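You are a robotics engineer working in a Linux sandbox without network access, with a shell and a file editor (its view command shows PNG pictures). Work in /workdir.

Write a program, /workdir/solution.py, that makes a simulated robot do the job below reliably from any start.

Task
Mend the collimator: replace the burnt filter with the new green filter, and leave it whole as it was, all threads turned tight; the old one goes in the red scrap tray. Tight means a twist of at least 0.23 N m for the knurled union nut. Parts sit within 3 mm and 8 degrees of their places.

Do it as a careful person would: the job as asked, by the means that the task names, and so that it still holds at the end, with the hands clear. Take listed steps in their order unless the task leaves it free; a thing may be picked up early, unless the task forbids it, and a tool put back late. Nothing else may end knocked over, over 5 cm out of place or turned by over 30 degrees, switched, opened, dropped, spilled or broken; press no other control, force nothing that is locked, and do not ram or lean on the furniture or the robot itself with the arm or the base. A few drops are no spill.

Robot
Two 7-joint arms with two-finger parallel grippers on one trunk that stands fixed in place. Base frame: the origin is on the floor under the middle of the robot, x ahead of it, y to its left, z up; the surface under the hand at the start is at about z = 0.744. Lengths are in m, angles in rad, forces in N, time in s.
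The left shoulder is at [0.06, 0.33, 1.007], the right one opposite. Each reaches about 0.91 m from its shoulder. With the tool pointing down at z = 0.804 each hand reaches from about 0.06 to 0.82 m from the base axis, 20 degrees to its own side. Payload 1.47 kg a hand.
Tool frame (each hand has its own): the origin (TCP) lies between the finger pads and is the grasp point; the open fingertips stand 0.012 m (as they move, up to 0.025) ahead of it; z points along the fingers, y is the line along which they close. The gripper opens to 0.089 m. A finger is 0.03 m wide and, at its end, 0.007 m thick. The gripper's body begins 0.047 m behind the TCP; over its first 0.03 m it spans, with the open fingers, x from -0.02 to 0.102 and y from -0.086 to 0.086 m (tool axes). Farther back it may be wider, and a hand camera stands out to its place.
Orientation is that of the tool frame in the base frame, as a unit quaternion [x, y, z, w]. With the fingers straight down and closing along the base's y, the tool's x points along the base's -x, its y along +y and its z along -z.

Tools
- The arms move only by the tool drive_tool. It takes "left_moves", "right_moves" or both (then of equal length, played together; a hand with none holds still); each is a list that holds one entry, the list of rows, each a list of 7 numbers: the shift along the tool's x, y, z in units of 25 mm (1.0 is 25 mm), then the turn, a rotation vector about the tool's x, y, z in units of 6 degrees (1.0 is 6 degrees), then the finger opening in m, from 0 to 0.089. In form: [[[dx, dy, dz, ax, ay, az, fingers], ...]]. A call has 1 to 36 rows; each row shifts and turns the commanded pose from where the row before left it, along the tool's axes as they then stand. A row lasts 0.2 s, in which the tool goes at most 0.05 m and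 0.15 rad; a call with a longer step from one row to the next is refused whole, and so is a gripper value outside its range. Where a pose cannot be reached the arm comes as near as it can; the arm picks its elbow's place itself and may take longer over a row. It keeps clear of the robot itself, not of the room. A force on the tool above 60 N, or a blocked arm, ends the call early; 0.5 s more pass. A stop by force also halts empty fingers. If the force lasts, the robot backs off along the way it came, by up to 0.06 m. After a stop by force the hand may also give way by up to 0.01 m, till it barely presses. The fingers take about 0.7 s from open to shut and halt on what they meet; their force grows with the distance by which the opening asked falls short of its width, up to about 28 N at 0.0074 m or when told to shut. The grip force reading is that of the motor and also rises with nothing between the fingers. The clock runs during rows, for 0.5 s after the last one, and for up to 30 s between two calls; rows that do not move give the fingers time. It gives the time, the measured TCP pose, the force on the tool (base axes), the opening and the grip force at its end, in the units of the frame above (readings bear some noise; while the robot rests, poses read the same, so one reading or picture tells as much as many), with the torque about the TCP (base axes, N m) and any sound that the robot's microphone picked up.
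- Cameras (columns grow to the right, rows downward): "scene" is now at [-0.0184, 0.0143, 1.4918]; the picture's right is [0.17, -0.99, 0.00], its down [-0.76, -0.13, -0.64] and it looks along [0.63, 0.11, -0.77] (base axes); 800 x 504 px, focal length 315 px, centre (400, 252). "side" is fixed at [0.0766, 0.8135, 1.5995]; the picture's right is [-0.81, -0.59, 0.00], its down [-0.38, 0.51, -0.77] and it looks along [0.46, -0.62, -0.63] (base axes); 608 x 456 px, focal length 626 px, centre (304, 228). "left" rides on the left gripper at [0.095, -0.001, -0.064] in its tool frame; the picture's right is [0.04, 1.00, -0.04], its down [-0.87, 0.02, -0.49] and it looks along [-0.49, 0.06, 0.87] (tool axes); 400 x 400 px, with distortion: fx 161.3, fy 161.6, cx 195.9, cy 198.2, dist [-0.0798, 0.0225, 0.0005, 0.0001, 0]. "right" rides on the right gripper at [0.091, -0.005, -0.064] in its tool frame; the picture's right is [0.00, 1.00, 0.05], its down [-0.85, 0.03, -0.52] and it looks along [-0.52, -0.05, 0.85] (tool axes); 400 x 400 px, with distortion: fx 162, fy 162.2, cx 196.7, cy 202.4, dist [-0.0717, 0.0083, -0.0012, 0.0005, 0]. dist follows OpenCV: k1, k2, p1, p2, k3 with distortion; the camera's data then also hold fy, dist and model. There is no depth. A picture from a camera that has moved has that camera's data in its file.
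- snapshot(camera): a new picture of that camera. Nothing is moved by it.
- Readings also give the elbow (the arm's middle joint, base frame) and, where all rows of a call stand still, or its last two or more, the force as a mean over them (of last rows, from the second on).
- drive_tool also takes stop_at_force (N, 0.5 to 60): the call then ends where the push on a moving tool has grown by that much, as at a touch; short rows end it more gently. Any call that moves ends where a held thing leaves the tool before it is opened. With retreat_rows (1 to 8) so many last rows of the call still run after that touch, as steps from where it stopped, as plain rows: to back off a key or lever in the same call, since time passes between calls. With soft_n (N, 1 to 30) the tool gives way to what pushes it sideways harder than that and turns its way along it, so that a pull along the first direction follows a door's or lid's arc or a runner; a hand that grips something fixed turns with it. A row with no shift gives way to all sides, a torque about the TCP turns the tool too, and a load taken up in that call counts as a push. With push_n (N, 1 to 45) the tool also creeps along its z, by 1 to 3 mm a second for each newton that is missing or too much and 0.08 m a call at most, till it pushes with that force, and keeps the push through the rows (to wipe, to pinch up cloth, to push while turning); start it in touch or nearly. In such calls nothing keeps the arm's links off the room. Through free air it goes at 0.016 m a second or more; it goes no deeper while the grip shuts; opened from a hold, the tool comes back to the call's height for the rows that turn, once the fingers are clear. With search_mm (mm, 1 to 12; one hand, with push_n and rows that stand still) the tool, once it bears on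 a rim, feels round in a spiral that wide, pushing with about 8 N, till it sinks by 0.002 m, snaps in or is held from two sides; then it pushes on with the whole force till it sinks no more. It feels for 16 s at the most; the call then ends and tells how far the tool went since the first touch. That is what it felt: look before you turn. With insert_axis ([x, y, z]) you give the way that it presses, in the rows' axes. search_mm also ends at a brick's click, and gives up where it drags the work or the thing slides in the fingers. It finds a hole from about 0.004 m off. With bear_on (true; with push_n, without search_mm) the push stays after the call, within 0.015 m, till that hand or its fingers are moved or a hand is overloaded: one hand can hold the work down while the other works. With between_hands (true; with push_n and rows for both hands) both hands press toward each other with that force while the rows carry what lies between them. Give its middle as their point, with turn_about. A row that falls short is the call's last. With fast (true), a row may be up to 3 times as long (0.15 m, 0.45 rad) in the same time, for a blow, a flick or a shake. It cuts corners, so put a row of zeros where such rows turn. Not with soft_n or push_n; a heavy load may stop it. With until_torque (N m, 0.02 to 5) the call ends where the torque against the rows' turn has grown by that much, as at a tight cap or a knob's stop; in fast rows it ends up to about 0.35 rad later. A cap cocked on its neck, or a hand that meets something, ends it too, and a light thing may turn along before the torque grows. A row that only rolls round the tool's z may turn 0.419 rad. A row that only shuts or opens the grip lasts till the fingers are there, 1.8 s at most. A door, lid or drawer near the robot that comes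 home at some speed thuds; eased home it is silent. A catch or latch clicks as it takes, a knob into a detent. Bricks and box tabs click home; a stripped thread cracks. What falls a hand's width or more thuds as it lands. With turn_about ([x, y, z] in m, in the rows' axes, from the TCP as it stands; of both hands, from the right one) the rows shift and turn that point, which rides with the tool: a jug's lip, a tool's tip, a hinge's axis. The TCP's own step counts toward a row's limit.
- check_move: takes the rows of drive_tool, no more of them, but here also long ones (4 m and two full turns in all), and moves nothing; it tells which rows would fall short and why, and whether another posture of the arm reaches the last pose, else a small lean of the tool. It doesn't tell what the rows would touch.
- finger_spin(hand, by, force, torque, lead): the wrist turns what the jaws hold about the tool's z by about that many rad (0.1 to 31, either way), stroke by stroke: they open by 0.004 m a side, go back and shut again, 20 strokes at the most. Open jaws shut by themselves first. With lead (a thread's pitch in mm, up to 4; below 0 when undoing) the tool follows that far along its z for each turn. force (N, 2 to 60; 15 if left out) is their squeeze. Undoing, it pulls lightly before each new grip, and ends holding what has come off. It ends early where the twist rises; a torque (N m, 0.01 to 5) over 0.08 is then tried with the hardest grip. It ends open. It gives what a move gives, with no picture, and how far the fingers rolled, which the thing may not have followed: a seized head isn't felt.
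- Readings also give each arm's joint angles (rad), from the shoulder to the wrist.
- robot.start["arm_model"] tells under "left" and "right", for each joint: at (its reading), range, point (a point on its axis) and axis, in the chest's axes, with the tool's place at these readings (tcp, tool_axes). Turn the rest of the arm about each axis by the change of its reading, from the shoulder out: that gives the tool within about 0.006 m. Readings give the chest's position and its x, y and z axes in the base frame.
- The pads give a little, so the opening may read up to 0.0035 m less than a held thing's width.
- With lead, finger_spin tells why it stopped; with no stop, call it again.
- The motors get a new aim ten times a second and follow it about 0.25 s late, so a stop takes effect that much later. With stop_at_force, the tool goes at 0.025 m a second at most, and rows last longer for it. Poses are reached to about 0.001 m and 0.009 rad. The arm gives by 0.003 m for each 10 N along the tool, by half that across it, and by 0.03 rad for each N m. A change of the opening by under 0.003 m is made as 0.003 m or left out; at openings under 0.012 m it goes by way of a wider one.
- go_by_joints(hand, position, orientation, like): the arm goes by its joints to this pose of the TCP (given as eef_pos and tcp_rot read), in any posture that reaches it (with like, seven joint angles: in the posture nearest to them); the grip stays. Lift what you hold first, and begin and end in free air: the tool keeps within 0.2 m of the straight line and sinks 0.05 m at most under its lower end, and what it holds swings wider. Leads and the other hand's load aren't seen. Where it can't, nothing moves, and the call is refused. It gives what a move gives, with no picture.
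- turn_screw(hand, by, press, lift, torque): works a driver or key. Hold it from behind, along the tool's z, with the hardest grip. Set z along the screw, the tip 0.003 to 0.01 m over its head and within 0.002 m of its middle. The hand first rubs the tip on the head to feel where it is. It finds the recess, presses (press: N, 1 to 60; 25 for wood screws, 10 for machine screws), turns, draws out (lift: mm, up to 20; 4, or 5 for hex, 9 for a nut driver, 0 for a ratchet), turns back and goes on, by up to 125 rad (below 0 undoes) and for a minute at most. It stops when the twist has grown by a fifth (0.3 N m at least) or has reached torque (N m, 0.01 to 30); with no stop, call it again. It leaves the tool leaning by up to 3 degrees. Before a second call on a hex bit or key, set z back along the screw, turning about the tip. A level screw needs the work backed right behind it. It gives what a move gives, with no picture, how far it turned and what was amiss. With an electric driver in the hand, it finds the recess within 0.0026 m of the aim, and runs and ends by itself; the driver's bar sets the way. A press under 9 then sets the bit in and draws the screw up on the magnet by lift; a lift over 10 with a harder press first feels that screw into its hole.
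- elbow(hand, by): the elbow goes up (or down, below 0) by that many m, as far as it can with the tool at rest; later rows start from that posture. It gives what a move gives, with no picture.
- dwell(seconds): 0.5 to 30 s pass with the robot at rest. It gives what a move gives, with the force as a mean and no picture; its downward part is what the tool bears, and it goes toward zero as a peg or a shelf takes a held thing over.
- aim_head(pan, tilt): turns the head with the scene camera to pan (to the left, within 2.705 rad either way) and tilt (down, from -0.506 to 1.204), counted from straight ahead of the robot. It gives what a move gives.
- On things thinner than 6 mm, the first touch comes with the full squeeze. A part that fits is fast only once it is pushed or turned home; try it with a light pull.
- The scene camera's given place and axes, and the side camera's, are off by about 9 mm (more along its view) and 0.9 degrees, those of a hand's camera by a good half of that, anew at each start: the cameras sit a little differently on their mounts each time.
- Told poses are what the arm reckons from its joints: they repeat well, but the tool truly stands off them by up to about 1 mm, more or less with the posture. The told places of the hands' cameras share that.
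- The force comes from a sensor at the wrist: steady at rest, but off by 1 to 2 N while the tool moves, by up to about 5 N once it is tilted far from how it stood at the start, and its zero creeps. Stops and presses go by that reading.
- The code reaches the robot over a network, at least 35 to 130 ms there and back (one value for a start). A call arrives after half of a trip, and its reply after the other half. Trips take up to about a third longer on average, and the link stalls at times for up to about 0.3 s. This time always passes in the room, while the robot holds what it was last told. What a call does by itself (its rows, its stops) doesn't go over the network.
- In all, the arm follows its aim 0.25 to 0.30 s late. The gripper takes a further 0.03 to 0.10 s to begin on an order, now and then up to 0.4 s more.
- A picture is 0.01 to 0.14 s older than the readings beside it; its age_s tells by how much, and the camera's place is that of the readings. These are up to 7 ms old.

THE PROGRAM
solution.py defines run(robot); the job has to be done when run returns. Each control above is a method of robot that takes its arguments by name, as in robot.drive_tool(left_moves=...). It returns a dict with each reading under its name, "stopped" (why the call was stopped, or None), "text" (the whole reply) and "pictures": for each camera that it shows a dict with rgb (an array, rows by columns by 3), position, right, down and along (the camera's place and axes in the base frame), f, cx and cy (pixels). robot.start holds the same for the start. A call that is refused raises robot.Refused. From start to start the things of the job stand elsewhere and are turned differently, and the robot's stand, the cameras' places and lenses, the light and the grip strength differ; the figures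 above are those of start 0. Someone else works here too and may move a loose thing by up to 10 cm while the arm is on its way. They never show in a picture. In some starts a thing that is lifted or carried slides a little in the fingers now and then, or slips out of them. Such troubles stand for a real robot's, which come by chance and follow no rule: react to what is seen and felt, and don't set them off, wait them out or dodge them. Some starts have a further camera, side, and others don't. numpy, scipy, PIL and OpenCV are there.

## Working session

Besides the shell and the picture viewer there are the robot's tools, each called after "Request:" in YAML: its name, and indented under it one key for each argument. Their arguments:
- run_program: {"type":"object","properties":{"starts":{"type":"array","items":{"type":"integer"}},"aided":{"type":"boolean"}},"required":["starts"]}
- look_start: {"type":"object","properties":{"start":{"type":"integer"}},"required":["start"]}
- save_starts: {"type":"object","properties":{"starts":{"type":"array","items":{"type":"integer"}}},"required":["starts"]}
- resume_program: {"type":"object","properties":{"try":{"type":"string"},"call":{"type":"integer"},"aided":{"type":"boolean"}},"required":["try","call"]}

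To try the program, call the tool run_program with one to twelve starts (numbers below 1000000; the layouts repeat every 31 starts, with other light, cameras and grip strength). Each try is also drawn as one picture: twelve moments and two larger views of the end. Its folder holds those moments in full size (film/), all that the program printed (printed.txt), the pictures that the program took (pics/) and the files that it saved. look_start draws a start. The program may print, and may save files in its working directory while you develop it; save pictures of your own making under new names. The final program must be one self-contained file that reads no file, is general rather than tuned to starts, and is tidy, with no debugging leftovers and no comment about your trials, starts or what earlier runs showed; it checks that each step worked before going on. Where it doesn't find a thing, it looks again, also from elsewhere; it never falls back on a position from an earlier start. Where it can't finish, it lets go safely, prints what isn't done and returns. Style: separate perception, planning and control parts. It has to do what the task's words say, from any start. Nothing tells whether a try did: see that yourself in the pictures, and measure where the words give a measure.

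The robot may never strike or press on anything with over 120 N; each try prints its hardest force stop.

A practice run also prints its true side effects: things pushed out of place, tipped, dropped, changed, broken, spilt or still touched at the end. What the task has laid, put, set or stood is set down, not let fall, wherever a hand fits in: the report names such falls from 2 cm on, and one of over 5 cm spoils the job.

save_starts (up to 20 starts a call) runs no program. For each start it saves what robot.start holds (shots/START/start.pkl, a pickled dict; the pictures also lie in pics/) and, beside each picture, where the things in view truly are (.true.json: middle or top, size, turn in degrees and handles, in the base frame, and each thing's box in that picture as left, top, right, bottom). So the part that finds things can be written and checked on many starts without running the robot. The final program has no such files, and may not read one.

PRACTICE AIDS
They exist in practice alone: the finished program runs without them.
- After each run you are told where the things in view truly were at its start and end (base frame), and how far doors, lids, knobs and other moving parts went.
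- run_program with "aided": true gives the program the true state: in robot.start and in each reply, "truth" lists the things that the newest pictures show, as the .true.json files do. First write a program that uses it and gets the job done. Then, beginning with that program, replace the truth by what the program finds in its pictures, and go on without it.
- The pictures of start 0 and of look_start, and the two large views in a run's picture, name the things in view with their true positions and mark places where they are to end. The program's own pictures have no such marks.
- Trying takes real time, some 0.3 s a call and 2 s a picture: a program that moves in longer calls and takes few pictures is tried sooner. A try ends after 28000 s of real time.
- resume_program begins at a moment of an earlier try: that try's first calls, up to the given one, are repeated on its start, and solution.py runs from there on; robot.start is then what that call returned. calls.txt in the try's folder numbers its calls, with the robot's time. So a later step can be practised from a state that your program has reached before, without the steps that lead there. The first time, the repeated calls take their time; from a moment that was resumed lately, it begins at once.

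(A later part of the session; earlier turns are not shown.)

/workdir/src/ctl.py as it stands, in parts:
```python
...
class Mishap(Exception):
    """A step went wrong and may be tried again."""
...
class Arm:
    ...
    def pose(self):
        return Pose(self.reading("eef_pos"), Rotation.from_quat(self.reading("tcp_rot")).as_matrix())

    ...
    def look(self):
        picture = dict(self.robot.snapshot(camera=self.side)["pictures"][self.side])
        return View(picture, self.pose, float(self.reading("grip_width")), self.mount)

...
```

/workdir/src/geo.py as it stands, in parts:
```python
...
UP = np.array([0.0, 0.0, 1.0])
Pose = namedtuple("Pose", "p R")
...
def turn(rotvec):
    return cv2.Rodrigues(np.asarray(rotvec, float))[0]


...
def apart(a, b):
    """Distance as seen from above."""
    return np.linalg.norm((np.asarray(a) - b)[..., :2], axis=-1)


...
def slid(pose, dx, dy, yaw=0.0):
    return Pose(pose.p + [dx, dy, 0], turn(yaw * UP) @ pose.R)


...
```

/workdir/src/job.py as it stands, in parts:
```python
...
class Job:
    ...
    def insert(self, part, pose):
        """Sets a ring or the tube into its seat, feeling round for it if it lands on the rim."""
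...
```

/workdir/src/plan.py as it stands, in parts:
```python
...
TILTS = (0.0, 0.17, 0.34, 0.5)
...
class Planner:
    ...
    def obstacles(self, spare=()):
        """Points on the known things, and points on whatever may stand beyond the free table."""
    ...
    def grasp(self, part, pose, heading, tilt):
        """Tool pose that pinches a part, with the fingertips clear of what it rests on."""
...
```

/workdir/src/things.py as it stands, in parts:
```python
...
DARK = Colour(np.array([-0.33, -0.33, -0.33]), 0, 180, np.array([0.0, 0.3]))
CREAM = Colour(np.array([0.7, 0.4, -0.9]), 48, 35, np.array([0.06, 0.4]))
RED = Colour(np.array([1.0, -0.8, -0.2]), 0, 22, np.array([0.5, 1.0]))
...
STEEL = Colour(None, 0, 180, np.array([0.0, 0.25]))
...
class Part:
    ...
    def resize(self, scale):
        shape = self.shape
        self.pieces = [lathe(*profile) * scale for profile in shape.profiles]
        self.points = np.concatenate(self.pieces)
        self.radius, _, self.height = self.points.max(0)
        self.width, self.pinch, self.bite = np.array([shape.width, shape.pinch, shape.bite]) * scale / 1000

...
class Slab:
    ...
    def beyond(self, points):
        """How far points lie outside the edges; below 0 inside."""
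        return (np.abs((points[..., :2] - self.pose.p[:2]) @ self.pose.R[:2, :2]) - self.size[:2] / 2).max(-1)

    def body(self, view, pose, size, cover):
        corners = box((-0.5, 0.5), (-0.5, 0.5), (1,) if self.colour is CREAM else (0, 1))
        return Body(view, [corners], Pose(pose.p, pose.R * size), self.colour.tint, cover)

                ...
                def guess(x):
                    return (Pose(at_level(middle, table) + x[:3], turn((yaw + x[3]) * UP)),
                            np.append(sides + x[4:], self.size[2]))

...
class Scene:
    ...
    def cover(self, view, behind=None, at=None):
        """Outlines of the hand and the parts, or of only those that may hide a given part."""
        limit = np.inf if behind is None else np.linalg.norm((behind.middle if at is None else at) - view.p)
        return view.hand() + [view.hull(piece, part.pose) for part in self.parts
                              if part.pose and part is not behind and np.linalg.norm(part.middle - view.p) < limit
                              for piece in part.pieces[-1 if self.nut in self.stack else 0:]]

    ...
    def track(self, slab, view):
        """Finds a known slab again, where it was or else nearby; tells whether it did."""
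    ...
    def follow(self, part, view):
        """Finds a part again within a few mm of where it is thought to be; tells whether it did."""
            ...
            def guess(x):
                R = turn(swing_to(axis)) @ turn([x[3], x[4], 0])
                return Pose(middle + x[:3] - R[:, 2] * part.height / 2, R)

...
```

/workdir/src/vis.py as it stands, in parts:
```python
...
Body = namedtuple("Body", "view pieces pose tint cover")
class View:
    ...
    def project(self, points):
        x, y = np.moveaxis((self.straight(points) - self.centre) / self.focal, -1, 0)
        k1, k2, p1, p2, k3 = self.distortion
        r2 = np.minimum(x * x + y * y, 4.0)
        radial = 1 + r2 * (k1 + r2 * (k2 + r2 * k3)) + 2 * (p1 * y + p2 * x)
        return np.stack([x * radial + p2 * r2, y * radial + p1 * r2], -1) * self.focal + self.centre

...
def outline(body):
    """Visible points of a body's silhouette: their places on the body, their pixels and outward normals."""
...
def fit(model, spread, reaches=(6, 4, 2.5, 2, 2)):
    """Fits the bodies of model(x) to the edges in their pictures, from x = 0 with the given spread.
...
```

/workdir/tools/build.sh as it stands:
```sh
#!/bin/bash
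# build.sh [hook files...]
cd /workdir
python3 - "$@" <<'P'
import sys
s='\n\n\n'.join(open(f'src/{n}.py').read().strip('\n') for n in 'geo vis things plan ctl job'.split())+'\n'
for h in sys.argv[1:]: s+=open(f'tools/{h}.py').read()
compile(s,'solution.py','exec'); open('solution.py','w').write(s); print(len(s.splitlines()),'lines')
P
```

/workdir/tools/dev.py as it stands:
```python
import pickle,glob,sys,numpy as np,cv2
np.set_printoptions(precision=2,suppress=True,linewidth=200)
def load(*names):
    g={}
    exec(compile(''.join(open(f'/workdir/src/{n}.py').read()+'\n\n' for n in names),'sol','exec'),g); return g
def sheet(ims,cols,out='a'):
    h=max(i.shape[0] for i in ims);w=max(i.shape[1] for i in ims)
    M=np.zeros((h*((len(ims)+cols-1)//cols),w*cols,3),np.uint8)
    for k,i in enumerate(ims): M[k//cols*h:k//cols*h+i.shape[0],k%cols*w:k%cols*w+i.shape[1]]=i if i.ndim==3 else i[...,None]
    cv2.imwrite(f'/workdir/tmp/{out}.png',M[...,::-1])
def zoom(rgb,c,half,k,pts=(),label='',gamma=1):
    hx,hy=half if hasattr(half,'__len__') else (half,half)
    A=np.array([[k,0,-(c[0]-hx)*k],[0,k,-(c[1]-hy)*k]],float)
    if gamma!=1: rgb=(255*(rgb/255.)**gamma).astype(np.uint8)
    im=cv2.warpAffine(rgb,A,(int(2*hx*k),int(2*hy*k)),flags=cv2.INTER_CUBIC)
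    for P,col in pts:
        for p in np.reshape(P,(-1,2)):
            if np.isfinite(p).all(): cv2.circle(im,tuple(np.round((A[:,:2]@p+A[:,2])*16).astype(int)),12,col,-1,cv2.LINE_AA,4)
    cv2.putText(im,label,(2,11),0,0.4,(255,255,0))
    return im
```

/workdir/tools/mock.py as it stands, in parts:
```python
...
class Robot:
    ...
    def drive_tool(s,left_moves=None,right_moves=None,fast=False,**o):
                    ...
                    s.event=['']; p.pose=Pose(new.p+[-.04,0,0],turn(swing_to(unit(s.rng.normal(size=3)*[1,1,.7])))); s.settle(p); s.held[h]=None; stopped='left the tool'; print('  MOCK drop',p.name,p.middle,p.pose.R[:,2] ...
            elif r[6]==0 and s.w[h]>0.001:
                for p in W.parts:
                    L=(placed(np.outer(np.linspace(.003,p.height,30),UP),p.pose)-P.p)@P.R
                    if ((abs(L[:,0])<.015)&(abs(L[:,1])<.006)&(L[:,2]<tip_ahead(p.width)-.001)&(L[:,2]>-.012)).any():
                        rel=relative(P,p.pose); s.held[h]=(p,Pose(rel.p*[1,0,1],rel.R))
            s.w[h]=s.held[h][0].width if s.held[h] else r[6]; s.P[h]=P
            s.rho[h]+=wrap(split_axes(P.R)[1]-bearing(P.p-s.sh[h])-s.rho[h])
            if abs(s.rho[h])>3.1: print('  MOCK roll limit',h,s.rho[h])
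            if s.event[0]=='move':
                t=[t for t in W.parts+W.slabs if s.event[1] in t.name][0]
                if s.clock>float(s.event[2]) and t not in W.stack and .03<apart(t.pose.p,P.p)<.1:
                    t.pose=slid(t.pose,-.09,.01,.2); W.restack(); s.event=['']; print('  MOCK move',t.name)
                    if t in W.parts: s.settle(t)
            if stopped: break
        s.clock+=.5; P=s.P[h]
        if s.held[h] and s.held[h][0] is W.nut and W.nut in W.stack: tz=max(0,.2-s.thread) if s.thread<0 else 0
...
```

```bash
cd /workdir
grep -v '^D' tmp/mock/log.txt | cut -c1-150 | tail -42 | head -24
```

```text
  S track service board True share 1.00 moved [-0.1  0.5  0. ] err [-0.2  0.2 -0.2] yaw 0
  S follow pinhole disc True share 1.00 moved [ 0. -0.  0.] err [0.  0.  0.1] lean 0/0
> touch_down 
< touch_down 0.62
V30 call115 set_down
  S follow pinhole disc True share 1.00 moved [0.  0.1 0. ] err [ 0.   0.2 -0.2] lean 0/0
> move burnt filter / scrap tray
V31 call117 sight<reach_round
  S track service stand True share 1.00 moved [-0.1 -0.1  0. ] err [-0.3  0.1 -0.2] yaw 0
V32 call120 reach_round
  S track service stand True share 1.00 moved [0.1 0.1 0. ] err [-0.2  0.2 -0.2] yaw 0
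V33 call122 lift
  S follow burnt filter True share 1.00 moved [ 0.1 -0.2  0. ] err [-0.1  0.  -0. ] lean 0/0
V34 call125 bring_over
  S track scrap tray True share 0.90 moved [-1.7 -1.   0. ] err [-0.2  0.2 -0.2] yaw 0
  S follow burnt filter False share 0.25 moved [0. 0. 0.] err [-0.1  0.  -0.1] lean 19/19
> touch_down 
< touch_down 0.62
> search burnt filter
V35 call132 overlook<search<set_down
  S track service stand True share 1.00 moved [ 0.1 -0.   0. ] err [-0.1  0.2 -0.2] yaw 0
  S track service board False share 0.00 moved [0. 0. 0.] err [-0.2  0.2 -0.2] yaw 0
  S track scrap tray True share 1.00 moved [-0.  -0.2  0. ] err [-0.2 -0.1 -0.2] yaw 0
V36 call134 search<set_down
```

```bash
cd /workdir && cat > tools/ed.py <<'E'
def ed(name,*pairs):
    p=f'/workdir/src/{name}.py' if '/' not in name else f'/workdir/{name}.py'; s=open(p).read()
    for a,b in zip(pairs[::2],pairs[1::2]):
        if isinstance(a,tuple):
            i=s.index(a[0]); j=s.index(a[1],i+1) if a[1] else len(s); s=s[:i]+b+s[j:]
        else:
            assert s.count(a)==1,(s.count(a),a); s=s.replace(a,b)
    open(p,'w').write(s)
E
cd tools && python3 - <<'E'
from ed import ed
ed('things','''    def bodies(self, view, pose, cover):
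        bodies = [Body(view, self.pieces, pose, self.colour.tint, cover)]''','''    def bodies(self, view, pose, tint, cover):
        bodies = [Body(view, self.pieces, pose, tint, cover)]''',
'''    def discover(''','''    def tint(self, part, point):
        """The tint in which a part stands out at a place."""
        return -RED.tint if self.tray.beyond(point) < 0 else part.colour.tint

    def discover(''',
'''        cover = self.cover(view, behind=part)
        x, share = fit(lambda x: part.bodies(view, slid(part.pose, *x), cover)''','''        tint, cover = self.tint(part, part.middle), self.cover(view, behind=part)
        x, share = fit(lambda x: part.bodies(view, slid(part.pose, *x), tint, cover)''',
'''        covers = [self.cover(view, behind=part, at=middle) for view in views]''','''        tint, covers = self.tint(part, middle), [self.cover(view, behind=part, at=middle) for view in views]''',
'part.bodies(view, guess(x), cover)','part.bodies(view, guess(x), tint, cover)',
'''        for tint in ([-CREAM.tint, DARK.tint, -DARK.tint] if part.colour is STEEL else [part.colour.tint]):''',
'''        tints = [-CREAM.tint, DARK.tint, -DARK.tint] if part.colour is STEEL else [part.colour.tint]
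        for tint in tints + [-RED.tint]:''')
ed('plan','0.2 * abs(tilt - angle)','2 * abs(tilt - angle)')
E
cd .. && tools/build.sh hook && python3 tools/mock.py $(seq 0 30) 2>&1 | cut -c1-150 | uniq | tail -70
```

```text
1439 lines
Trying again: the green filter isn't between the fingers.
Stopped: the green filter couldn't be brought to the service stand. Not done: fit the green filter; put the other parts back; tighten the union nut.
0 FAIL clock 307 cpu 10 l0 l0 l0 l0 l-.2 
1 OK clock 337 cpu 6 r0 r.34 l0 r0 r.34 l0 l0 l0 
2 OK clock 338 cpu 6 l.17 l.17 l0 l.34 l0 l0 l.17 l.17 
3 OK clock 342 cpu 6 l.17 l.17 l.17 r.17 l0 l.17 l.17 l.17 
4 OK clock 318 cpu 5 r0 r.17 r0 r0 r.17 r0 r.17 r0 
5 OK clock 406 cpu 7 r.17 r.17 l.34 r0 l.88 l.34 l.34 l.34 l.34 
6 OK clock 314 cpu 6 l0 l0 l0 l.17 l0 l0 l0 l0 
7 OK clock 324 cpu 6 l0 l0 l0 r0 r.34 l0 l0 l0 
8 OK clock 315 cpu 5 r0 r.34 r0 r0 r0 r0 r.34 r0 
  MOCK roll limit left 3.122782971443859
9 OK clock 316 cpu 5 l0 l0 l0 l0 l0 l0 l0 l0 
10 OK clock 317 cpu 6 l0 l0 l0 r0 r0 r0 r.17 r0 
11 OK clock 313 cpu 6 l0 l0 l0 l.17 l0 l0 l0 l0 
12 OK clock 336 cpu 6 r.17 r0 r.34 r0 r0 r.34 r0 r.17 
  MOCK roll limit right 3.127197360996242
13 OK clock 356 cpu 7 r.17 r.34 l.17 l.17 l.17 l.17 l.17 l.17 
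14 OK clock 363 cpu 7 r0 r.34 l.17 r0 r.34 l.17 l.17 l.17 
15 OK clock 368 cpu 7 r.17 r.17 r.17 r.17 r-.4 r.50 r.17 r.17 r.17 
16 OK clock 326 cpu 7 l0 l0 l0 l0 l.29 l0 l0 l0 l0 
17 OK clock 335 cpu 7 l.17 l.17 l0 l.50 l0 l0 l.17 l.17 
18 OK clock 341 cpu 7 l.17 l.17 l.17 l.34 l.17 l.17 l.17 l.17 
19 OK clock 360 cpu 7 l.17 l.17 l.17 l.17 l.17 l.17 l.17 l.17 
20 OK clock 323 cpu 6 r0 r0 r0 r0 r0 r0 r0 r0 
21 OK clock 341 cpu 7 l.17 l.17 l.17 l.34 l.17 l.17 l.17 l.17 
22 OK clock 311 cpu 6 l0 l0 l0 l0 l0 l0 l0 l0 
23 OK clock 319 cpu 6 r0 r0 r.34 r0 r0 r.34 r0 r0 
24 OK clock 323 cpu 6 l0 l0 l0 r0 r.34 l0 l0 l0 
25 OK clock 314 cpu 6 l0 l0 l0 l0 l0 l0 l0 l0 
26 OK clock 323 cpu 7 l0 l0 l0 r0 r.17 r.34 l0 l0 
27 OK clock 377 cpu 7 l.17 l.17 l.17 r.17 r.34 l.17 l.17 l.17 
28 OK clock 350 cpu 7 l.17 l.17 l0 r.17 l0 l0 l.17 l.17 
29 OK clock 319 cpu 7 l0 l0 l0 r0 r.17 l0 l0 l0 
30 OK clock 309 cpu 7 l0 l0 l0 l0 l0 l0 l0 l0 
```

```bash
cd /workdir && sed -i "s/print('  MOCK roll limit',h,s.rho\[h\])/print('  MOCK roll limit',h,s.rho[h],s.clock)/" tools/mock.py && python3 tools/mock.py 9 && grep '^D' tmp/mock/log.txt | sed 's/ e \[.*roll/ roll/; s/ F \[.*//' | awk '{r=$(NF-2); if (r>2.5||r<-2.5) {print prev; print}; prev=$0}' | head; python3 -c "
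import pickle
for n in (9,13):
    s=pickle.load(open(f'/workdir/shots/{n}/start.pkl','rb')); print([ (s[h+'_eef_pos'],s[h+'_joint angles'][6]) for h in ('left','right')])"
```

```text
  MOCK roll limit left 3.122782971443859 4.200000000000001
  MOCK roll limit left 3.122782971443859 4.400000000000001
9 OK clock 316 cpu 6 l0 l0 l0 l0 l0 l0 l0 l0 
[([0.4636, 0.3384, 1.0357], -2.702), ([0.4444, -0.13, 0.9947], -2.618)]
[([0.3732, 0.1169, 1.0965], -2.466), ([0.554, -0.3219, 1.0109], -2.48)]
```

```bash
cd /workdir/tools && python3 - <<'E'
from ed import ed
ed('plan','(arm.roll if pose is arm.aim else 0)','(arm.roll if np.allclose(pose.R, arm.aim.R, atol=0.1) else 0)',
('        if goal is scene.tray:\n            tilts','        obstacles = self.obstacles([part] +'),'''        if goal is scene.plate or goal is scene.board and -0.1 < angle < 0.6:
            tilts = [(angle, 0)]
        else:
            tilts = [(tilt, 3 * abs(tilt - angle) + awkwardness(tilt) - awkwardness(np.clip(angle, 0, 0.5)))
                     for tilt in (np.clip(angle, -0.55, 1.1), -0.3, 0.7, 0.9) + TILTS]
''',
'cost += 1.5 * abs(grasp.R[2, 0]) + 0.6','cost += awkwardness(np.arcsin(grasp.R[2, 0])) + 0.6',
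'''def reaches(''','''def awkwardness(tilt):
    """The cost of a tilt; it is higher for one that lowers the camera toward the table."""
    return max(1.5 * tilt, -2.5 * tilt)


def reaches(''')
ed('job',('''        view = arm.look()
        if not (self.scene.track''','''        if apart(part.pose.p + hold, arm.pose.p) > 0.001'''),'''        if part not in self.scene.stack:
            self.scene.follow(part, arm.look())
        elif not self.scene.track(self.scene.plate, arm.look()) or apart(part.pose.p + hold, arm.pose.p) > 0.006:
            raise Mishap(f"the {part.name} isn't between the fingers")
''')
E
cd .. && tools/build.sh hook && python3 tools/mock.py 0 5 9 15 16 13 2>&1 | cut -c1-150 | uniq | tail
```

```text
1443 lines
0 OK clock 334 cpu 7 l0 l0 l0 l0 l-.2 l0 l0 l0 l0 
5 OK clock 406 cpu 8 r.17 r.17 l.34 r0 l.90 l.34 l.34 l.34 l.34 
  MOCK roll limit left -3.1604023357357276 0.2
  MOCK roll limit left -3.1604023357357276 0.4
9 OK clock 310 cpu 6 l0 l0 l0 l0 l0 l0 l0 l0 
15 OK clock 364 cpu 6 r.17 r.17 r.17 r.17 r.49 r.17 r.17 r.17 r.17 
16 OK clock 326 cpu 6 l0 l0 l0 l0 l.29 l0 l0 l0 l0 
  MOCK roll limit right 3.127197360996243 2.7
  MOCK roll limit right 3.127197360996243 2.9000000000000004
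13 OK clock 356 cpu 6 r.17 r.34 l.17 l.17 l.17 l.17 l.17 l.17 
```

Request:
run_program:
  starts: [1,7,27,0]
  aided: true

```text
start 1: the program ran to its end; ended at 377 s after 216 calls; force stops 0; side effects: none; picture: runs/011_start1/film.png
truly, at the start (base frame, m): collimator service stand middle [0.621, -0.035, 0.75], turned -85.0 degrees; green filter middle [0.657, 0.172, 0.746], turned 171.0 degrees; brass collimator tube middle [0.621, -0.035, 0.821], turned -85.0 degrees; knurled union nut middle [0.621, -0.035, 0.785], turned -85.0 degrees; red scrap tray top [0.596, -0.192, 0.735], turned 85.0 degrees; conical flask middle [0.429, -0.403, 0.803], turned 92.0 degrees; red scrap tray middle [0.596, -0.192, 0.746], turned -95.0 degrees; crystallising dish middle [0.413, -0.069, 0.747], turned -127.0 degrees; service board middle [0.595, 0.205, 0.735], turned -90.0 degrees; lint-free cloth middle [0.675, -0.52, 0.842], its own corners [[0.774, -0.579, 0.842], [0.734, -0.426, 0.843], [0.581, -0.463, 0.844], [0.621, -0.616, 0.842]], 100% lying open
truly, at the end (base frame, m): collimator service stand middle [0.617, -0.037, 0.75], turned -89.0 degrees; green filter middle [0.617, -0.037, 0.774], turned 147.0 degrees; brass collimator tube middle [0.617, -0.037, 0.821], turned -53.0 degrees; knurled union nut middle [0.617, -0.037, 0.785], turned -12.0 degrees; burnt filter middle [0.598, -0.197, 0.743], turned -99.0 degrees; red scrap tray top [0.596, -0.192, 0.735], turned 85.0 degrees; conical flask middle [0.429, -0.403, 0.803], turned 92.0 degrees; lint-free cloth middle [0.675, -0.52, 0.842], its own corners [[0.774, -0.579, 0.842], [0.734, -0.426, 0.843], [0.581, -0.463, 0.844], [0.621, -0.616, 0.842]], 100% lying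 open

start 7: the program ran to its end; ended at 329 s after 204 calls; force stops 0; side effects: tube filter is still touched; picture: runs/011_start7/film.png
truly, at the start (base frame, m): collimator service stand middle [0.597, 0.017, 0.769], turned -88.0 degrees; green filter middle [0.623, 0.21, 0.764], turned -78.0 degrees; brass collimator tube middle [0.597, 0.017, 0.84], turned -88.0 degrees; knurled union nut middle [0.597, 0.017, 0.803], turned -88.0 degrees; red scrap tray top [0.646, -0.148, 0.753], turned 97.0 degrees; crystallising dish middle [0.516, -0.103, 0.764], turned -131.0 degrees; reagent jar middle [0.502, -0.296, 0.803], turned -116.0 degrees; red scrap tray middle [0.646, -0.148, 0.763], turned -83.0 degrees; lab bottle middle [0.555, 0.412, 0.82], turned 119.0 degrees; service board middle [0.64, 0.166, 0.753], turned -89.0 degrees
truly, at the end (base frame, m): collimator service stand middle [0.595, 0.019, 0.769], turned -90.0 degrees; green filter middle [0.59, 0.019, 0.796], turned -12.0 degrees; blue pinhole disc middle [0.703, 0.212, 0.764], turned -155.0 degrees; brass collimator tube middle [0.578, 0.141, 0.787], turned -79.0 degrees; knurled union nut middle [0.694, 0.129, 0.779], turned -40.0 degrees; burnt filter middle [0.645, -0.148, 0.761], turned -106.0 degrees; red scrap tray top [0.646, -0.148, 0.753], turned 97.0 degrees; crystallising dish middle [0.516, -0.103, 0.764], turned -131.0 degrees; service board middle [0.64, 0.166, 0.753], turned -89.0 degrees; red scrap tray middle [0.646, -0.148, 0.763], turned -83.0 degrees; collimator leaflet middle [0.888, -0.058, 0.882], turned -82.0 degrees; reagent jar middle [0.502, -0.296, 0.803], turned -116.0 degrees; lab bottle middle [0.555, 0.412, 0.82], turned 119.0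 degrees; laundry basket middle [0.783, 0.412, 0.798], turned -176.0 degrees; lint-free cloth middle [0.716, -0.524, 0.86], its own corners [[0.816, -0.58, 0.86], [0.773, -0.429, 0.861], [0.622, -0.469, 0.862], [0.664, -0.62, 0.86]], 100% lying open
Trying again: the stand has moved.
Trying again: the green filter doesn't go into its seat.
Trying again: the green filter doesn't go into its seat.
Trying again: the green filter doesn't go into its seat.
Trying again: the green filter doesn't go into its seat.
Trying again: the green filter doesn't go into its seat.
Trying again: the green filter doesn't go into its seat.
Trying again: the green filter doesn't go into its seat.
Trying again: the green filter doesn't go into its seat.
Stopped: the green filter couldn't be brought to the service stand. Not done: fit the green filter; put the other parts back; tighten the union nut.

start 27: the program ran to its end; ended at 507 s after 314 calls; force stops 0; side effects: none; picture: runs/011_start27/film.png
truly, at the start (base frame, m): collimator service stand middle [0.705, 0.019, 0.751], turned -65.0 degrees; green filter middle [0.647, 0.168, 0.747], turned 103.0 degrees; brass collimator tube middle [0.705, 0.019, 0.823], turned -65.0 degrees; knurled union nut middle [0.705, 0.019, 0.786], turned -65.0 degrees; red scrap tray top [0.664, -0.218, 0.735], turned 99.0 degrees; bench cleaner spray middle [0.46, -0.404, 0.866], turned -16.0 degrees; red scrap tray middle [0.664, -0.218, 0.745], turned -81.0 degrees; crystallising dish middle [0.455, -0.109, 0.747], turned -105.0 degrees; long-stemmed green ball middle [0.562, -0.06, 0.784], turned 20.0 degrees; lab beaker middle [0.433, 0.38, 0.779], turned 12.0 degrees; lint-free cloth middle [0.721, -0.52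, 0.842], its own corners [[0.823, -0.573, 0.842], [0.775, -0.423, 0.843], [0.625, -0.468, 0.844], [0.672, -0.618, 0.843]], 100% lying open; service board middle [0.607, 0.178, 0.735], turned -88.0 degrees
truly, at the end (base frame, m): collimator service stand middle [0.702, 0.012, 0.751], turned -71.0 degrees; green filter middle [0.703, 0.012, 0.776], turned 174.0 degrees; brass collimator tube middle [0.703, 0.012, 0.823], turned -73.0 degrees; knurled union nut middle [0.702, 0.012, 0.786], turned -93.0 degrees; burnt filter middle [0.667, -0.214, 0.743], turned -84.0 degrees; red scrap tray top [0.664, -0.218, 0.735], turned 99.0 degrees; bench cleaner spray middle [0.46, -0.404, 0.866], turned -16.0 degrees; lab beaker middle [0.433, 0.38, 0.779], turned 12.0 degrees

start 0: the program ran to its end; ended at 171 s after 121 calls; force stops 0; side effects: the hand isn't clear of tube nut; picture: runs/011_start0/film.png
truly, at the start (base frame, m): collimator service stand middle [0.588, 0.057, 0.764], turned -86.0 degrees; green filter middle [0.467, 0.213, 0.756], turned 177.0 degrees; brass collimator tube middle [0.588, 0.057, 0.836], turned -86.0 degrees; knurled union nut middle [0.588, 0.057, 0.799], turned -86.0 degrees; red scrap tray top [0.6, -0.116, 0.749], turned 94.0 degrees; long-stemmed green ball middle [0.485, -0.276, 0.796], turned -27.0 degrees; service board middle [0.56, 0.219, 0.748], turned -84.0 degrees; crystallising dish middle [0.372, 0.02, 0.759], turned -90.0 degrees; red scrap tray middle [0.6, -0.116, 0.759], turned -86.0 degrees; reagent jar middle [0.481, 0.448, 0.799], turned 121.0 degrees; lint-free cloth middle [0.633, -0.496, 0.855], its own corners [[0.729, -0.558, 0.855], [0.695, -0.404, 0.856], [0.541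, -0.436, 0.857], [0.575, -0.589, 0.856]], 100% lying open
truly, at the end (base frame, m): collimator service stand middle [0.589, 0.057, 0.764], turned -86.0 degrees; green filter middle [0.467, 0.213, 0.756], turned 177.0 degrees; brass collimator tube middle [0.589, 0.057, 0.836], turned -86.0 degrees; knurled union nut middle [0.589, 0.057, 0.799], turned -86.0 degrees; red scrap tray top [0.6, -0.116, 0.749], turned 94.0 degrees; service board middle [0.56, 0.219, 0.748], turned -84.0 degrees; red scrap tray middle [0.6, -0.116, 0.759], turned -86.0 degrees; collimator leaflet middle [0.825, 0.043, 0.877], turned -88.0 degrees; crystallising dish middle [0.372, 0.02, 0.759], turned -90.0 degrees; long-stemmed green ball middle [0.485, -0.276, 0.796], turned -27.0 degrees; lint-free cloth middle [0.633, -0.496, 0.855], its own corners [[0.729, -0.558, 0.855], [0.695, -0.404, 0.856], [0.541, -0.436, 0.857], [0.575, -0.589, 0.856]], 100% lying open; reagent jar middle [0.481, 0.448, 0.799], turned 121.0 degrees; laundry basket middle [0.75, 0.435, 0.791], turned -179.0 degrees; blue lab t-shirt middle [0.772, 0.444, 0.792], its own corners (two of the hem, then the upper outer ends) [[0.761, 0.537, 0.753], [0.791, 0.434, 0.75], [0.641, 0.521, 0.76], [0.83, 0.514, 0.75]], the middle of its top edge [0.742, 0.332, 0.753], 12% lying open
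Trying again: the stand has moved.
Trying again: the stand has moved.
Trying again: the stand has moved.
Trying again: the stand has moved.
Trying again: the stand has moved.
Trying again: the stand has moved.
Trying again: the stand has moved.
Trying again: the stand has moved.
Stopped: the union nut couldn't be brought to the service board. Not done: open the collimator; put the burnt filter in the tray; fit the green filter; put the other parts back; tighten the union nut.
```

```bash
cd /workdir && cat > tools/lg.sh <<'E'
#!/bin/bash
# lg.sh RUN from-pattern nlines  : compact log
awk -v p="$2" -v n="$3" '!f && $0~p {f=1} f && n-->0' /workdir/runs/$1/log.txt | sed -E 's/ +/ /g; s/\[ /[/g; s/ \]/]/g; s/\. / /g; s/\.\]/]/g; s/ p \[[^]]* ([0-9.]+)\]/ z \1/; s/^(D[0-9]+) t[0-9]+ (.) ([a-z_]+(<[a-z_]+)?)[^ ]*/\1 \2 \3/; s/ tilt -?0.0[01]//; s/-0([] ])/0\1/g; s/service //' | cut -c1-${4:-170}
E
chmod +x tools/lg.sh; grep -h '< survey\|END' runs/011_*/log.txt | cut -c1-250; tools/lg.sh 011_start0 '> move' 42
```

```text
< survey scale 1.029 [array([-0.3,  0.2,  3.9,  2.1,  8.5, -0.2]), array([ 1.8, -0.9, -5.4, -3. ,  7.1, -5. ])] ['err [ 1.9 -3.2 -0.4] yaw -86.0', 'err [ 0.7  0.4 -0.4] yaw -84.0', 'err [ 2.  -6.4 -0.4] yaw -86.0']
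END real 183
< survey scale 1.004 [array([ 1. , -0.8, -0.9, -3.1, -5. ,  1.3]), array([-0.9, -1.2, -9.5, -1.9, -8.8,  1.8])] ['err [ 0.1 -3.4 -1.3] yaw -85.0', 'err [ 0.1  1.1 -1.3] yaw -90.0', 'err [-0.5 -4.  -1.3] yaw -95.0']
END real 603
< survey scale 1.017 [array([-3. ,  1.1,  3.4, -5.1, -2.6,  9.3]), array([ 4.2,  3.6,  3.7,  4.1, -9.5,  7.6])] ['err [ 1.  -1.8 -1.8] yaw -65.0', 'err [-0.1  1.  -1.8] yaw -88.0', 'err [ 0.9  3.  -1.8] yaw -81.0']
END real 858
< survey scale 1.012 [array([ -4. ,   2.3,  -0.3, -11.8,   1.6,  -6.9]), array([  1.4,   2.1, -11.5,   5.1,   9.5,  -9.5])] ['err [-2.  -2.4 -2. ] yaw -88.0', 'err [-1.4 -0.2 -2. ] yaw -89.0', 'err [-1.  -6.8 -2. ] yaw -83.0']
END real 512
> move union nut / board
D21 l go<travel n8 z 906.5 e [0.5 -0.3 -0.2] er [3 0 -2] roll -1.07 F [-0.2 0.1 -0.1] Tz 0.00 w 62.9 
V10 call22 sight<reach_round<unscrew
 S track stand True share 0.91 moved [-1 4 0] err [0.8 0.9 -0.4] yaw -86.0
D23 l go<reach_round n1 z 898.5 e [0.2 -0.2 -0.2] er [1 -1 3] roll -1.07 F [0 0.1 0.1] Tz 0.00 w 62.9 
D24 l feel<reach_round n16 z 823.3 e [0.1 -0.4 -0.2] er [1 -1 3] roll -1.08 F [0 0.2 -0.1] Tz 0.00 w 62.9 
V11 call25 reach_round<unscrew
 S track stand True share 0.96 moved [0.1 1.1 0] err [0.9 2 -0.4] yaw -86.0
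D26 l reach_round<unscrew n1 z 823.3 e [-0.3 -0.3 -0.2] er [1 -1 3] roll -1.08 F [-0.1 0.3 0.1] Tz 0.00 w 62.9 
D27 l take_hold<unscrew n1 z 823.4 e [-0.3 -0.2 -0.1] er [1 -1 -4] roll -1.08 F [-0.2 0.3 0.1] Tz 0.00 w 62.9 
V12 call28 take_hold<unscrew
 S track stand True share 0.96 moved [-0.2 0 0] err [0.8 2 -0.4] yaw -86.0
D29 l jaws<grip n1 z 823.4 e [-0.3 -0.2 -0.1] er [1 -1 4] roll -1.07 F [-0.1 0.1 0] Tz 0.01 w 44.4 
> undo 
D30 l jaws<release n1 z 823.5 e [-0.3 -0.2 0] er [1 -1 4] roll -1.07 F [-0.3 0.2 0.1] Tz 0.01 w 58.8 
D31 l take_hold<undo n4 z 823.2 e [-0.3 -0.7 -0.3] er [4 -2 -4] roll -2.52 F [0.2 0.5 0.2] Tz -0.01 w 58.8 
V13 call32 take_hold<undo<unscrew
 S track stand True share 0.80 moved [5 -2.3 0] err [5.9 -0.4 -0.4] yaw -86.0
! undo: Mishap('the stand has moved')
> back_off union nut
D33 l feel<back_off n21 z 924.6 e [-0.1 -0.2 1] er [2 -2 0] roll -2.54 F [-0.1 0.2 -0.2] Tz -0.01 w 58.8 
D34 l go<travel n8 z 908.1 e [0.3 -0.2 1.4] er [-1 -1 1] roll -1.05 F [-0.4 0.2 0.2] Tz 0.00 w 62.9 
V14 call35 sight<reach_round<unscrew
 S track stand True share 0.97 moved [-5 1.1 0] err [1 0.8 -0.4] yaw -86.0
D36 l go<reach_round n1 z 898.6 e [-0.5 0 -0.1] er [-1 -1 1] roll -1.05 F [-0.1 0.4 0.2] Tz -0.01 w 62.9 
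D37 l feel<reach_round n16 z 823.9 e [0.1 0.1 0.4] er [-1 -1 1] roll -1.05 F [0 0.1 -0.1] Tz -0.01 w 62.9 
V15 call38 reach_round<unscrew
 S track stand True share 0.95 moved [0.2 1.2 0] err [1.1 1.9 -0.4] yaw -86.0
D39 l reach_round<unscrew n1 z 823.7 e [-0.1 0.3 0.2] er [-1 -1 1] roll -1.05 F [-0.1 0.4 0] Tz -0.01 w 62.9 
D40 l take_hold<unscrew n1 z 823.8 e [-0.1 0.1 0.3] er [-1 -1 1] roll -1.05 F [0 0.2 0.1] Tz 0.00 w 62.9 
V16 call41 take_hold<unscrew
 S track stand True share 0.97 moved [-0.1 0.1 0] err [1 2 -0.4] yaw -86.0
D42 l jaws<grip n1 z 823.8 e [-0.4 0.1 0.3] er [-1 -1 1] roll -1.05 F [0.1 0.2 0.1] Tz 0.00 w 44.4 
> undo 
D43 l jaws<release n1 z 823.9 e [-0.4 0.1 0.4] er [-1 -1 1] roll -1.05 F [-0.2 0.2 0.1] Tz 0.00 w 58.8 
D44 l take_hold<undo n4 z 824.2 e [-0.4 0.1 0.7] er [2 -2 -2] roll -2.50 F [-0.3 0.5 0.3] Tz -0.01 w 58.8 
V17 call45 take_hold<undo<unscrew
 S track stand True share 0.81 moved [4.7 -2 0] err [4.8 -0.1 -0.4] yaw -86.0
! undo: Mishap('the stand has moved')
> back_off union nut
D46 l feel<back_off n21 z 924.1 e [-0.3 0 0.5] er [2 -2 0] roll -2.52 F [-0.1 0.4 0] Tz -0.01 w 58.8 
D47 l go<travel n8 z 907.9 e [0 -0.4 1.2] er [-3 0 -1] roll -1.02 F [-0.2 0.2 0] Tz 0.01 w 62.9 
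```

```bash
cd /workdir && cat >> tools/dev.py <<'E'
def saved(G,run,k):
    d=pickle.load(open(f'/workdir/runs/{run}/v{k:03d}.pkl' if isinstance(k,int) else k,'rb')); d['rgb']=cv2.imdecode(d['rgb'],1); rgb=d['rgb']
    v=G['View'](d,G['Pose'](d['tcp'],d['R']),d['w'],d['mount']); S=G['Scene'](); st=d['state']; S.table,S.scale,S.strangers=st['table'],st['scale'],st['strangers']
    for t in S.parts+S.slabs:
        p,sz=st['things'][t.name]; t.pose=p and G['Pose'](*p)
        if sz is not None: t.size=sz
        else: t.resize(S.scale)
    S.stack=[p for n in st['stack'] for p in S.parts if p.name==n]; d['u8']=rgb
    return d,v,S
def tr(d,name): return next((t for k,t in d['truth'].items() if name in k),None)
E
python3 - <<'E'
import sys; sys.path.insert(0,'/workdir/tools')
from dev import *
G=load('geo','vis','things'); globals().update(G); ims=[]
for r,k in (('011_start0',5),('011_start0',10),('011_start0',11),('011_start0',13),('011_start0',6),('011_start1',6)):
    d,v,S=saved(G,r,k); t=tr(d,'stand'); P=Pose(np.array([*t['centre'][:2],t['foot_top_z'][0]]),turn(np.radians(t['yaw'])*UP)); print(S.plate.size*1e3)
    a=outline(S.plate.body(v,P,S.plate.size,S.cover(v)))[1]; S.track(S.plate,v); b=outline(S.plate.body(v,S.plate.pose,S.plate.size,S.cover(v)))[1]
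    ims.append(zoom(d['u8'],v.project(P.p),(100,85),2.6,[(a[::2],(0,255,0)),(b[::2],(255,0,0))],gamma=.7,label=str(k)))
sheet(ims,3)
E
```

```text
[121.65 112.53  18.  ]
[123.46 113.17  18.52]
[123.46 113.17  18.52]
[123.46 113.17  18.52]
[123.46 113.17  18.52]
[120.44 110.4   18.07]
```

View /workdir/tmp/a.png

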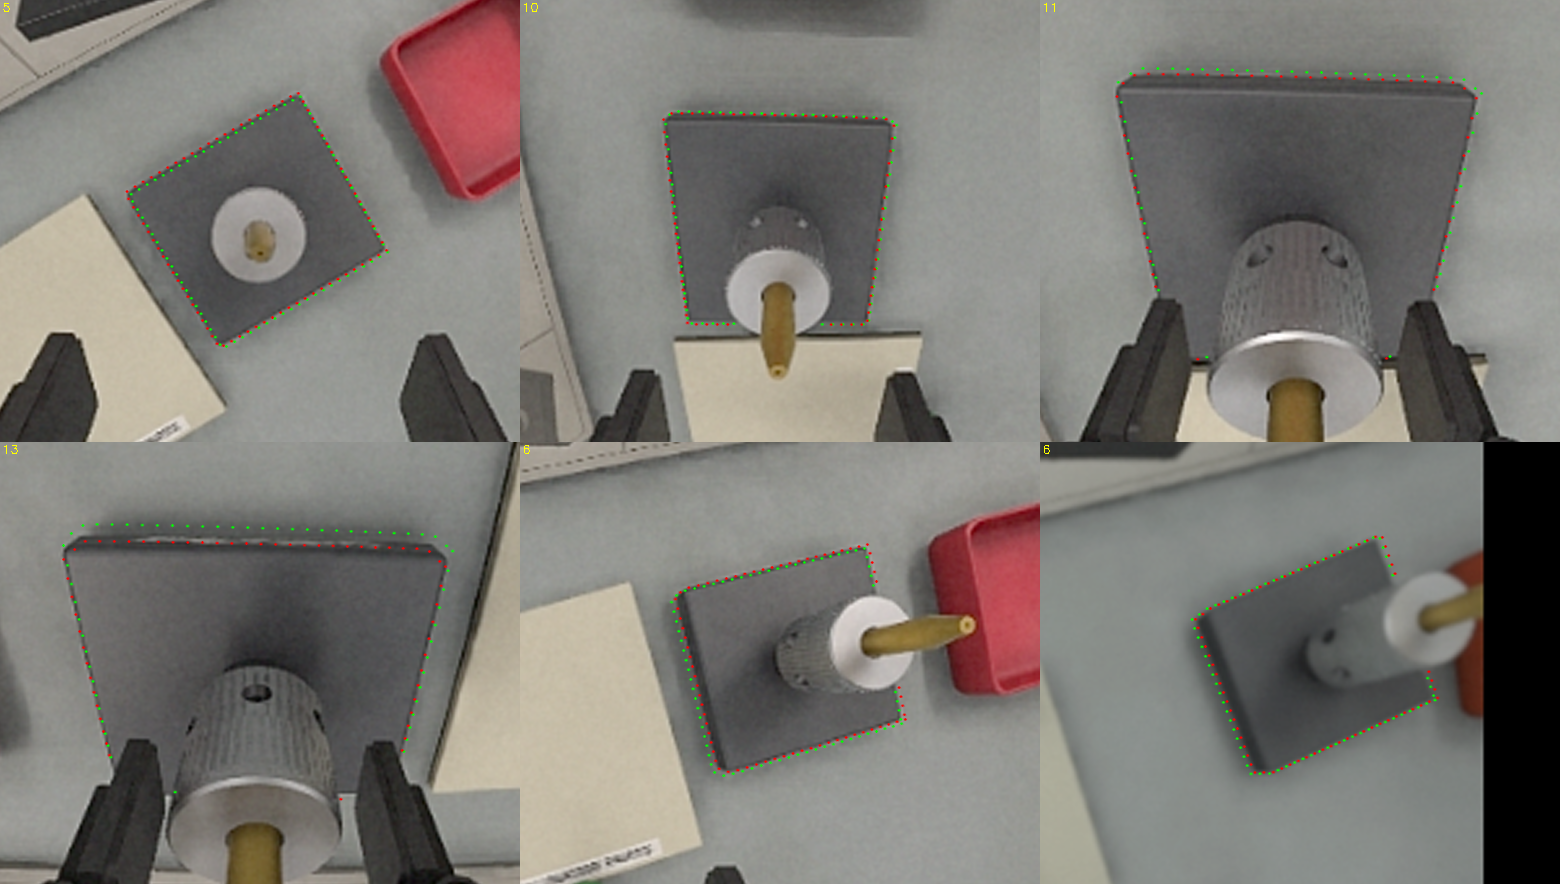

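```bash
cd /workdir && tools/lg.sh 011_start7 '> move green' 36 190; echo; tools/lg.sh 011_start1 '> undo' 50 | grep -v '^V\|S track\|jaws<rel\|take_hold' | sed 's/er \[[^]]*\] //'
```

```text
> move green filter / stand
D148 r go<rest n16 z 1100.7 e [0.7 -0.5 0.7] er [4 -3 -1] roll 0.91 F [-0.2 -0.1 -0.1] Tz 0.00 w 88.8 
D149 l go<travel n16 z 826.4 e [0.3 -0.7 -0.8] er [4 1 -4] roll -1.36 F [0 0.3 0] Tz 0.00 w 43.9 
V41 call150 sight<reach_round
 S follow green filter True share 0.90 moved [0.6 0.4 0] err [-0.7 0.3 0.8] lean 0/0
D151 l go<reach_round n1 z 818.5 e [-0.9 -0.1 -0.7] er [4 1 -4] roll -1.35 F [-0.2 0.2 0] Tz 0.00 w 43.9 
D152 l feel<reach_round n7 z 786.8 e [-1.1 -0.3 -0.4] er [-3 3 3] roll -1.34 F [0 0.5 0.3] Tz 0.00 w 43.9 
V42 call153 reach_round
 S follow green filter True share 0.81 moved [0.2 -0.3 0] err [-0.5 0 0.8] lean 0/0
D154 l reach_round n1 z 787.1 e [-0.8 0 -0.1] er [-3 3 3] roll -1.34 F [-0.1 0.2 0.1] Tz -0.01 w 43.9 
D155 l jaws<grip n1 z 787.1 e [-0.8 0 -0.1] er [-3 3 3] roll -1.34 F [0.2 0.2 0.3] Tz -0.01 w 26.0 
V43 call156 lift
 S follow green filter True share 0.73 moved [1.2 0 0] err [0.7 -0.1 0.8] lean 0/0
D157 l feel<lift n5 z 807 e [-1.1 -0.2 -0.2] er [-3 3 3] roll -1.35 F [0 0.3 -0.1] Tz -0.01 w 26.0 
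D158 l go<travel n12 z 853.1 e [-0.7 1 -0.2] er [1 1 3] roll 0.08 F [0 0.4 0.2] Tz -0.01 w 26.0 
V44 call159 bring_over
 S track stand True share 0.78 moved [-0.9 0.5 0] err [-2.8 0.4 -2] yaw -90.0
 S follow green filter True share 0.76 moved [0.3 -0.2 0] err [0.7 0.7 0.8] lean 0/0
D160 l feel<insert n8 z 821.4 e [-0.8 -0.2 0.1] er [-1 1 0] roll 0.08 F [0 0.2 0] Tz -0.01 w 26.0 
> touch_down 
D161 l feel<touch_down n14 z 818.8 e [-1.6 -0.7 10.5] er [-1 1 0] roll 0.09 F [0 0.4 0.8] Tz -0.01 w 26.0 stopped in row 8 (left hand): the force on the tool changed by as much 
D162 l feel<touch_down n11 z 818.8 e [-1.5 -0.5 10.5] er [-1 1 0] roll 0.08 F [0.1 0.2 0.6] Tz -0.01 w 26.0 stopped in row 4 (left hand): the force on the tool changed by as much 
< touch_down 5.54
> back_off green filter
D163 l feel<back_off n10 z 867.2 e [-0.3 0.5 0.2] er [-1 1 0] roll 0.07 F [0 0.3 -0.3] Tz 0.00 w 26.0 
D164 l go<travel n3 z 853.5 e [0 0.1 0.2] er [-1 1 0] roll 0.08 F [0.1 0 -0.3] Tz -0.01 w 26.0 
V45 call165 bring_over
 S track stand True share 0.77 moved [-0.1 0.3 0] err [-2.8 0.7 -2] yaw -90.0
 S follow green filter True share 0.75 moved [0.5 0.2 0] err [0.7 0.7 1.2] lean 0/0
D166 l feel<insert n9 z 820.7 e [0.4 0.4 -0.6] er [-1 1 0] roll 0.08 F [0.2 0.1 0.2] Tz 0.00 w 26.0 
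> touch_down 
D167 l feel<touch_down n14 z 818.9 e [0.8 0.6 10.6] er [-1 1 0] roll 0.08 F [0.2 0.2 0.3] Tz 0.00 w 26.0 stopped in row 6 (left hand): the force on the tool changed by as much 
D168 l feel<touch_down n11 z 818.9 e [0.5 0.6 10.6] er [-1 1 0] roll 0.08 F [-0.3 0.5 0.6] Tz -0.01 w 26.0 stopped in row 5 (left hand): the force on the tool changed by as much 
< touch_down 5.64
> back_off green filter
D169 l feel<back_off n10 z 867.2 e [-0.3 0.4 0.2] er [-1 1 0] roll 0.07 F [0 0.1 -0.5] Tz 0.00 w 26.0 

> undo 
D35 r jaws<grip n1 z 808.4 e [0.3 -0.3 -0.3] roll -2.13 F [0.3 -0.3 0.2] Tz 0.00 w 43.9 
D36 r stroke<undo n14 z 808.7 e [-1.2 -0.7 -0.4] roll -0.49 F [-4 -2.2 2.1] Tz -0.02 w 43.9 
D37 r stroke<undo n14 z 809 e [0.1 -1.6 -1.4] roll 1.10 F [-2 -3.8 0.7] Tz -0.02 w 43.9 
D38 r stroke<undo n14 z 809.6 e [1.5 -0.3 -1.8] roll 2.70 F [3.3 -0.9 -2.1] Tz -0.01 w 43.9 
D39 r feel<lifts_off n6 z 809.6 e [1.4 -0.3 -8.8] roll 2.69 F [3.4 -0.7 -1.9] Tz 0.01 w 43.9 stopped in row 4 (right hand): the force on the tool changed by
D40 r lifts_off<undo n1 z 809.5 e [0.4 -0.5 -1.9] roll 2.69 F [6.9 -0.4 -5.5] Tz 0.01 w 43.9 
D44 r jaws<grip n1 z 811.5 e [-1.2 -0.5 0.1] roll -2.13 F [-0.6 -2.7 0.7] Tz -0.01 w 43.6 
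D45 r stroke<undo n14 z 811.9 e [-0.9 -0.3 0] roll -0.50 F [3.8 -0.3 0.1] Tz -0.02 w 43.6 
D46 r stroke<undo n14 z 812.1 e [-1.1 0 -0.7] roll 1.10 F [0.2 -0.5 0.3] Tz 0.01 w 43.6 
D47 r stroke<undo n14 z 812.5 e [-1.5 0.1 -1.2] roll 2.68 F [0.4 -0.5 0.2] Tz 0.02 w 43.6 
D48 r feel<lifts_off n6 z 812.5 e [-1.5 0.1 -8.2] roll 2.68 F [0.1 -0.5 -0.2] Tz 0.02 w 43.6 stopped in row 4 (right hand): the force on the tool changed by
D49 r lifts_off<undo n1 z 812.5 e [-1.4 0.1 -1.2] roll 2.68 F [-2.4 -0.9 -1.2] Tz 0.00 w 43.6 
D53 r jaws<grip n1 z 814.7 e [-1.3 0.4 0.5] roll -2.14 F [-3.1 -1.2 1] Tz 0.00 w 43.9 
D54 r stroke<undo n14 z 814.8 e [-1.5 0.5 0] roll -0.51 F [-5.6 -1.9 1.5] Tz -0.03 w 43.9 
D55 r stroke<undo n14 z 815.5 e [-0.7 -0.1 -0.5] roll 1.09 F [-3.6 -0.8 1] Tz -0.02 w 43.9 
D56 r stroke<undo n14 z 816 e [0.2 0.6 -1] roll 2.67 F [0 -0.3 -0.2] Tz 0.02 w 43.9 
D57 r feel<lifts_off n6 z 816 e [0.2 0.6 -8] roll 2.67 F [-0.3 -0.4 -0.7] Tz 0.02 w 43.9 stopped in row 4 (right hand): the force on the tool changed by as 
D58 r lifts_off<undo n1 z 816 e [0.2 0.5 -1] roll 2.67 F [1.4 1.9 -2.7] Tz -0.01 w 43.9 
D63 r jaws<grip n1 z 817.4 e [-0.1 -0.5 -0.1] roll -2.15 F [-0.1 -0.4 0.1] Tz 0.00 w 43.6 
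D64 r stroke<undo n14 z 817.9 e [0.9 0.1 0] roll -0.51 F [5.1 1.3 0] Tz -0.01 w 43.6 
D65 r stroke<undo n14 z 818.1 e [0 1.7 -0.7] roll 1.09 F [1.5 2.2 0.2] Tz 0.00 w 43.6 
D66 r stroke<undo n14 z 818.3 e [-1.1 0.2 -1.5] roll 2.67 F [-1.7 2.3 -0.1] Tz 0.00 w 43.6 
D67 r feel<lifts_off n6 z 825.5 e [-0.4 -0.3 -1.3] roll 2.67 F [-0.1 -0.3 -0.8] Tz 0.00 w 43.6 
D68 r feel<lift n17 z 906.1 e [0 -0.2 -0.8] roll 2.65 F [0 0 -0.7] Tz -0.01 w 43.6 
D69 r go<travel n24 z 822.6 e [2.2 0.7 -0.9] roll 0.16 F [-0.1 -0.1 -0.6] Tz -0.01 w 43.6 
 S follow union nut False share 0.26 moved [0 0 0] err [1.6 -0.2 6.6] lean 0/0
D71 r feel<set_down n8 z 791.9 e [2.2 -0.6 -1.6] roll 0.16 F [-0.2 -0.1 -1.1] Tz 0.00 w 43.6 
> touch_down 
D72 r feel<touch_down n16 z 790.9 e [2.2 -0.2 12.4] roll 0.16 F [0 0 0.4] Tz 0.00 w 43.6 stopped in row 6 (right hand): the force on the tool changed by as 
```

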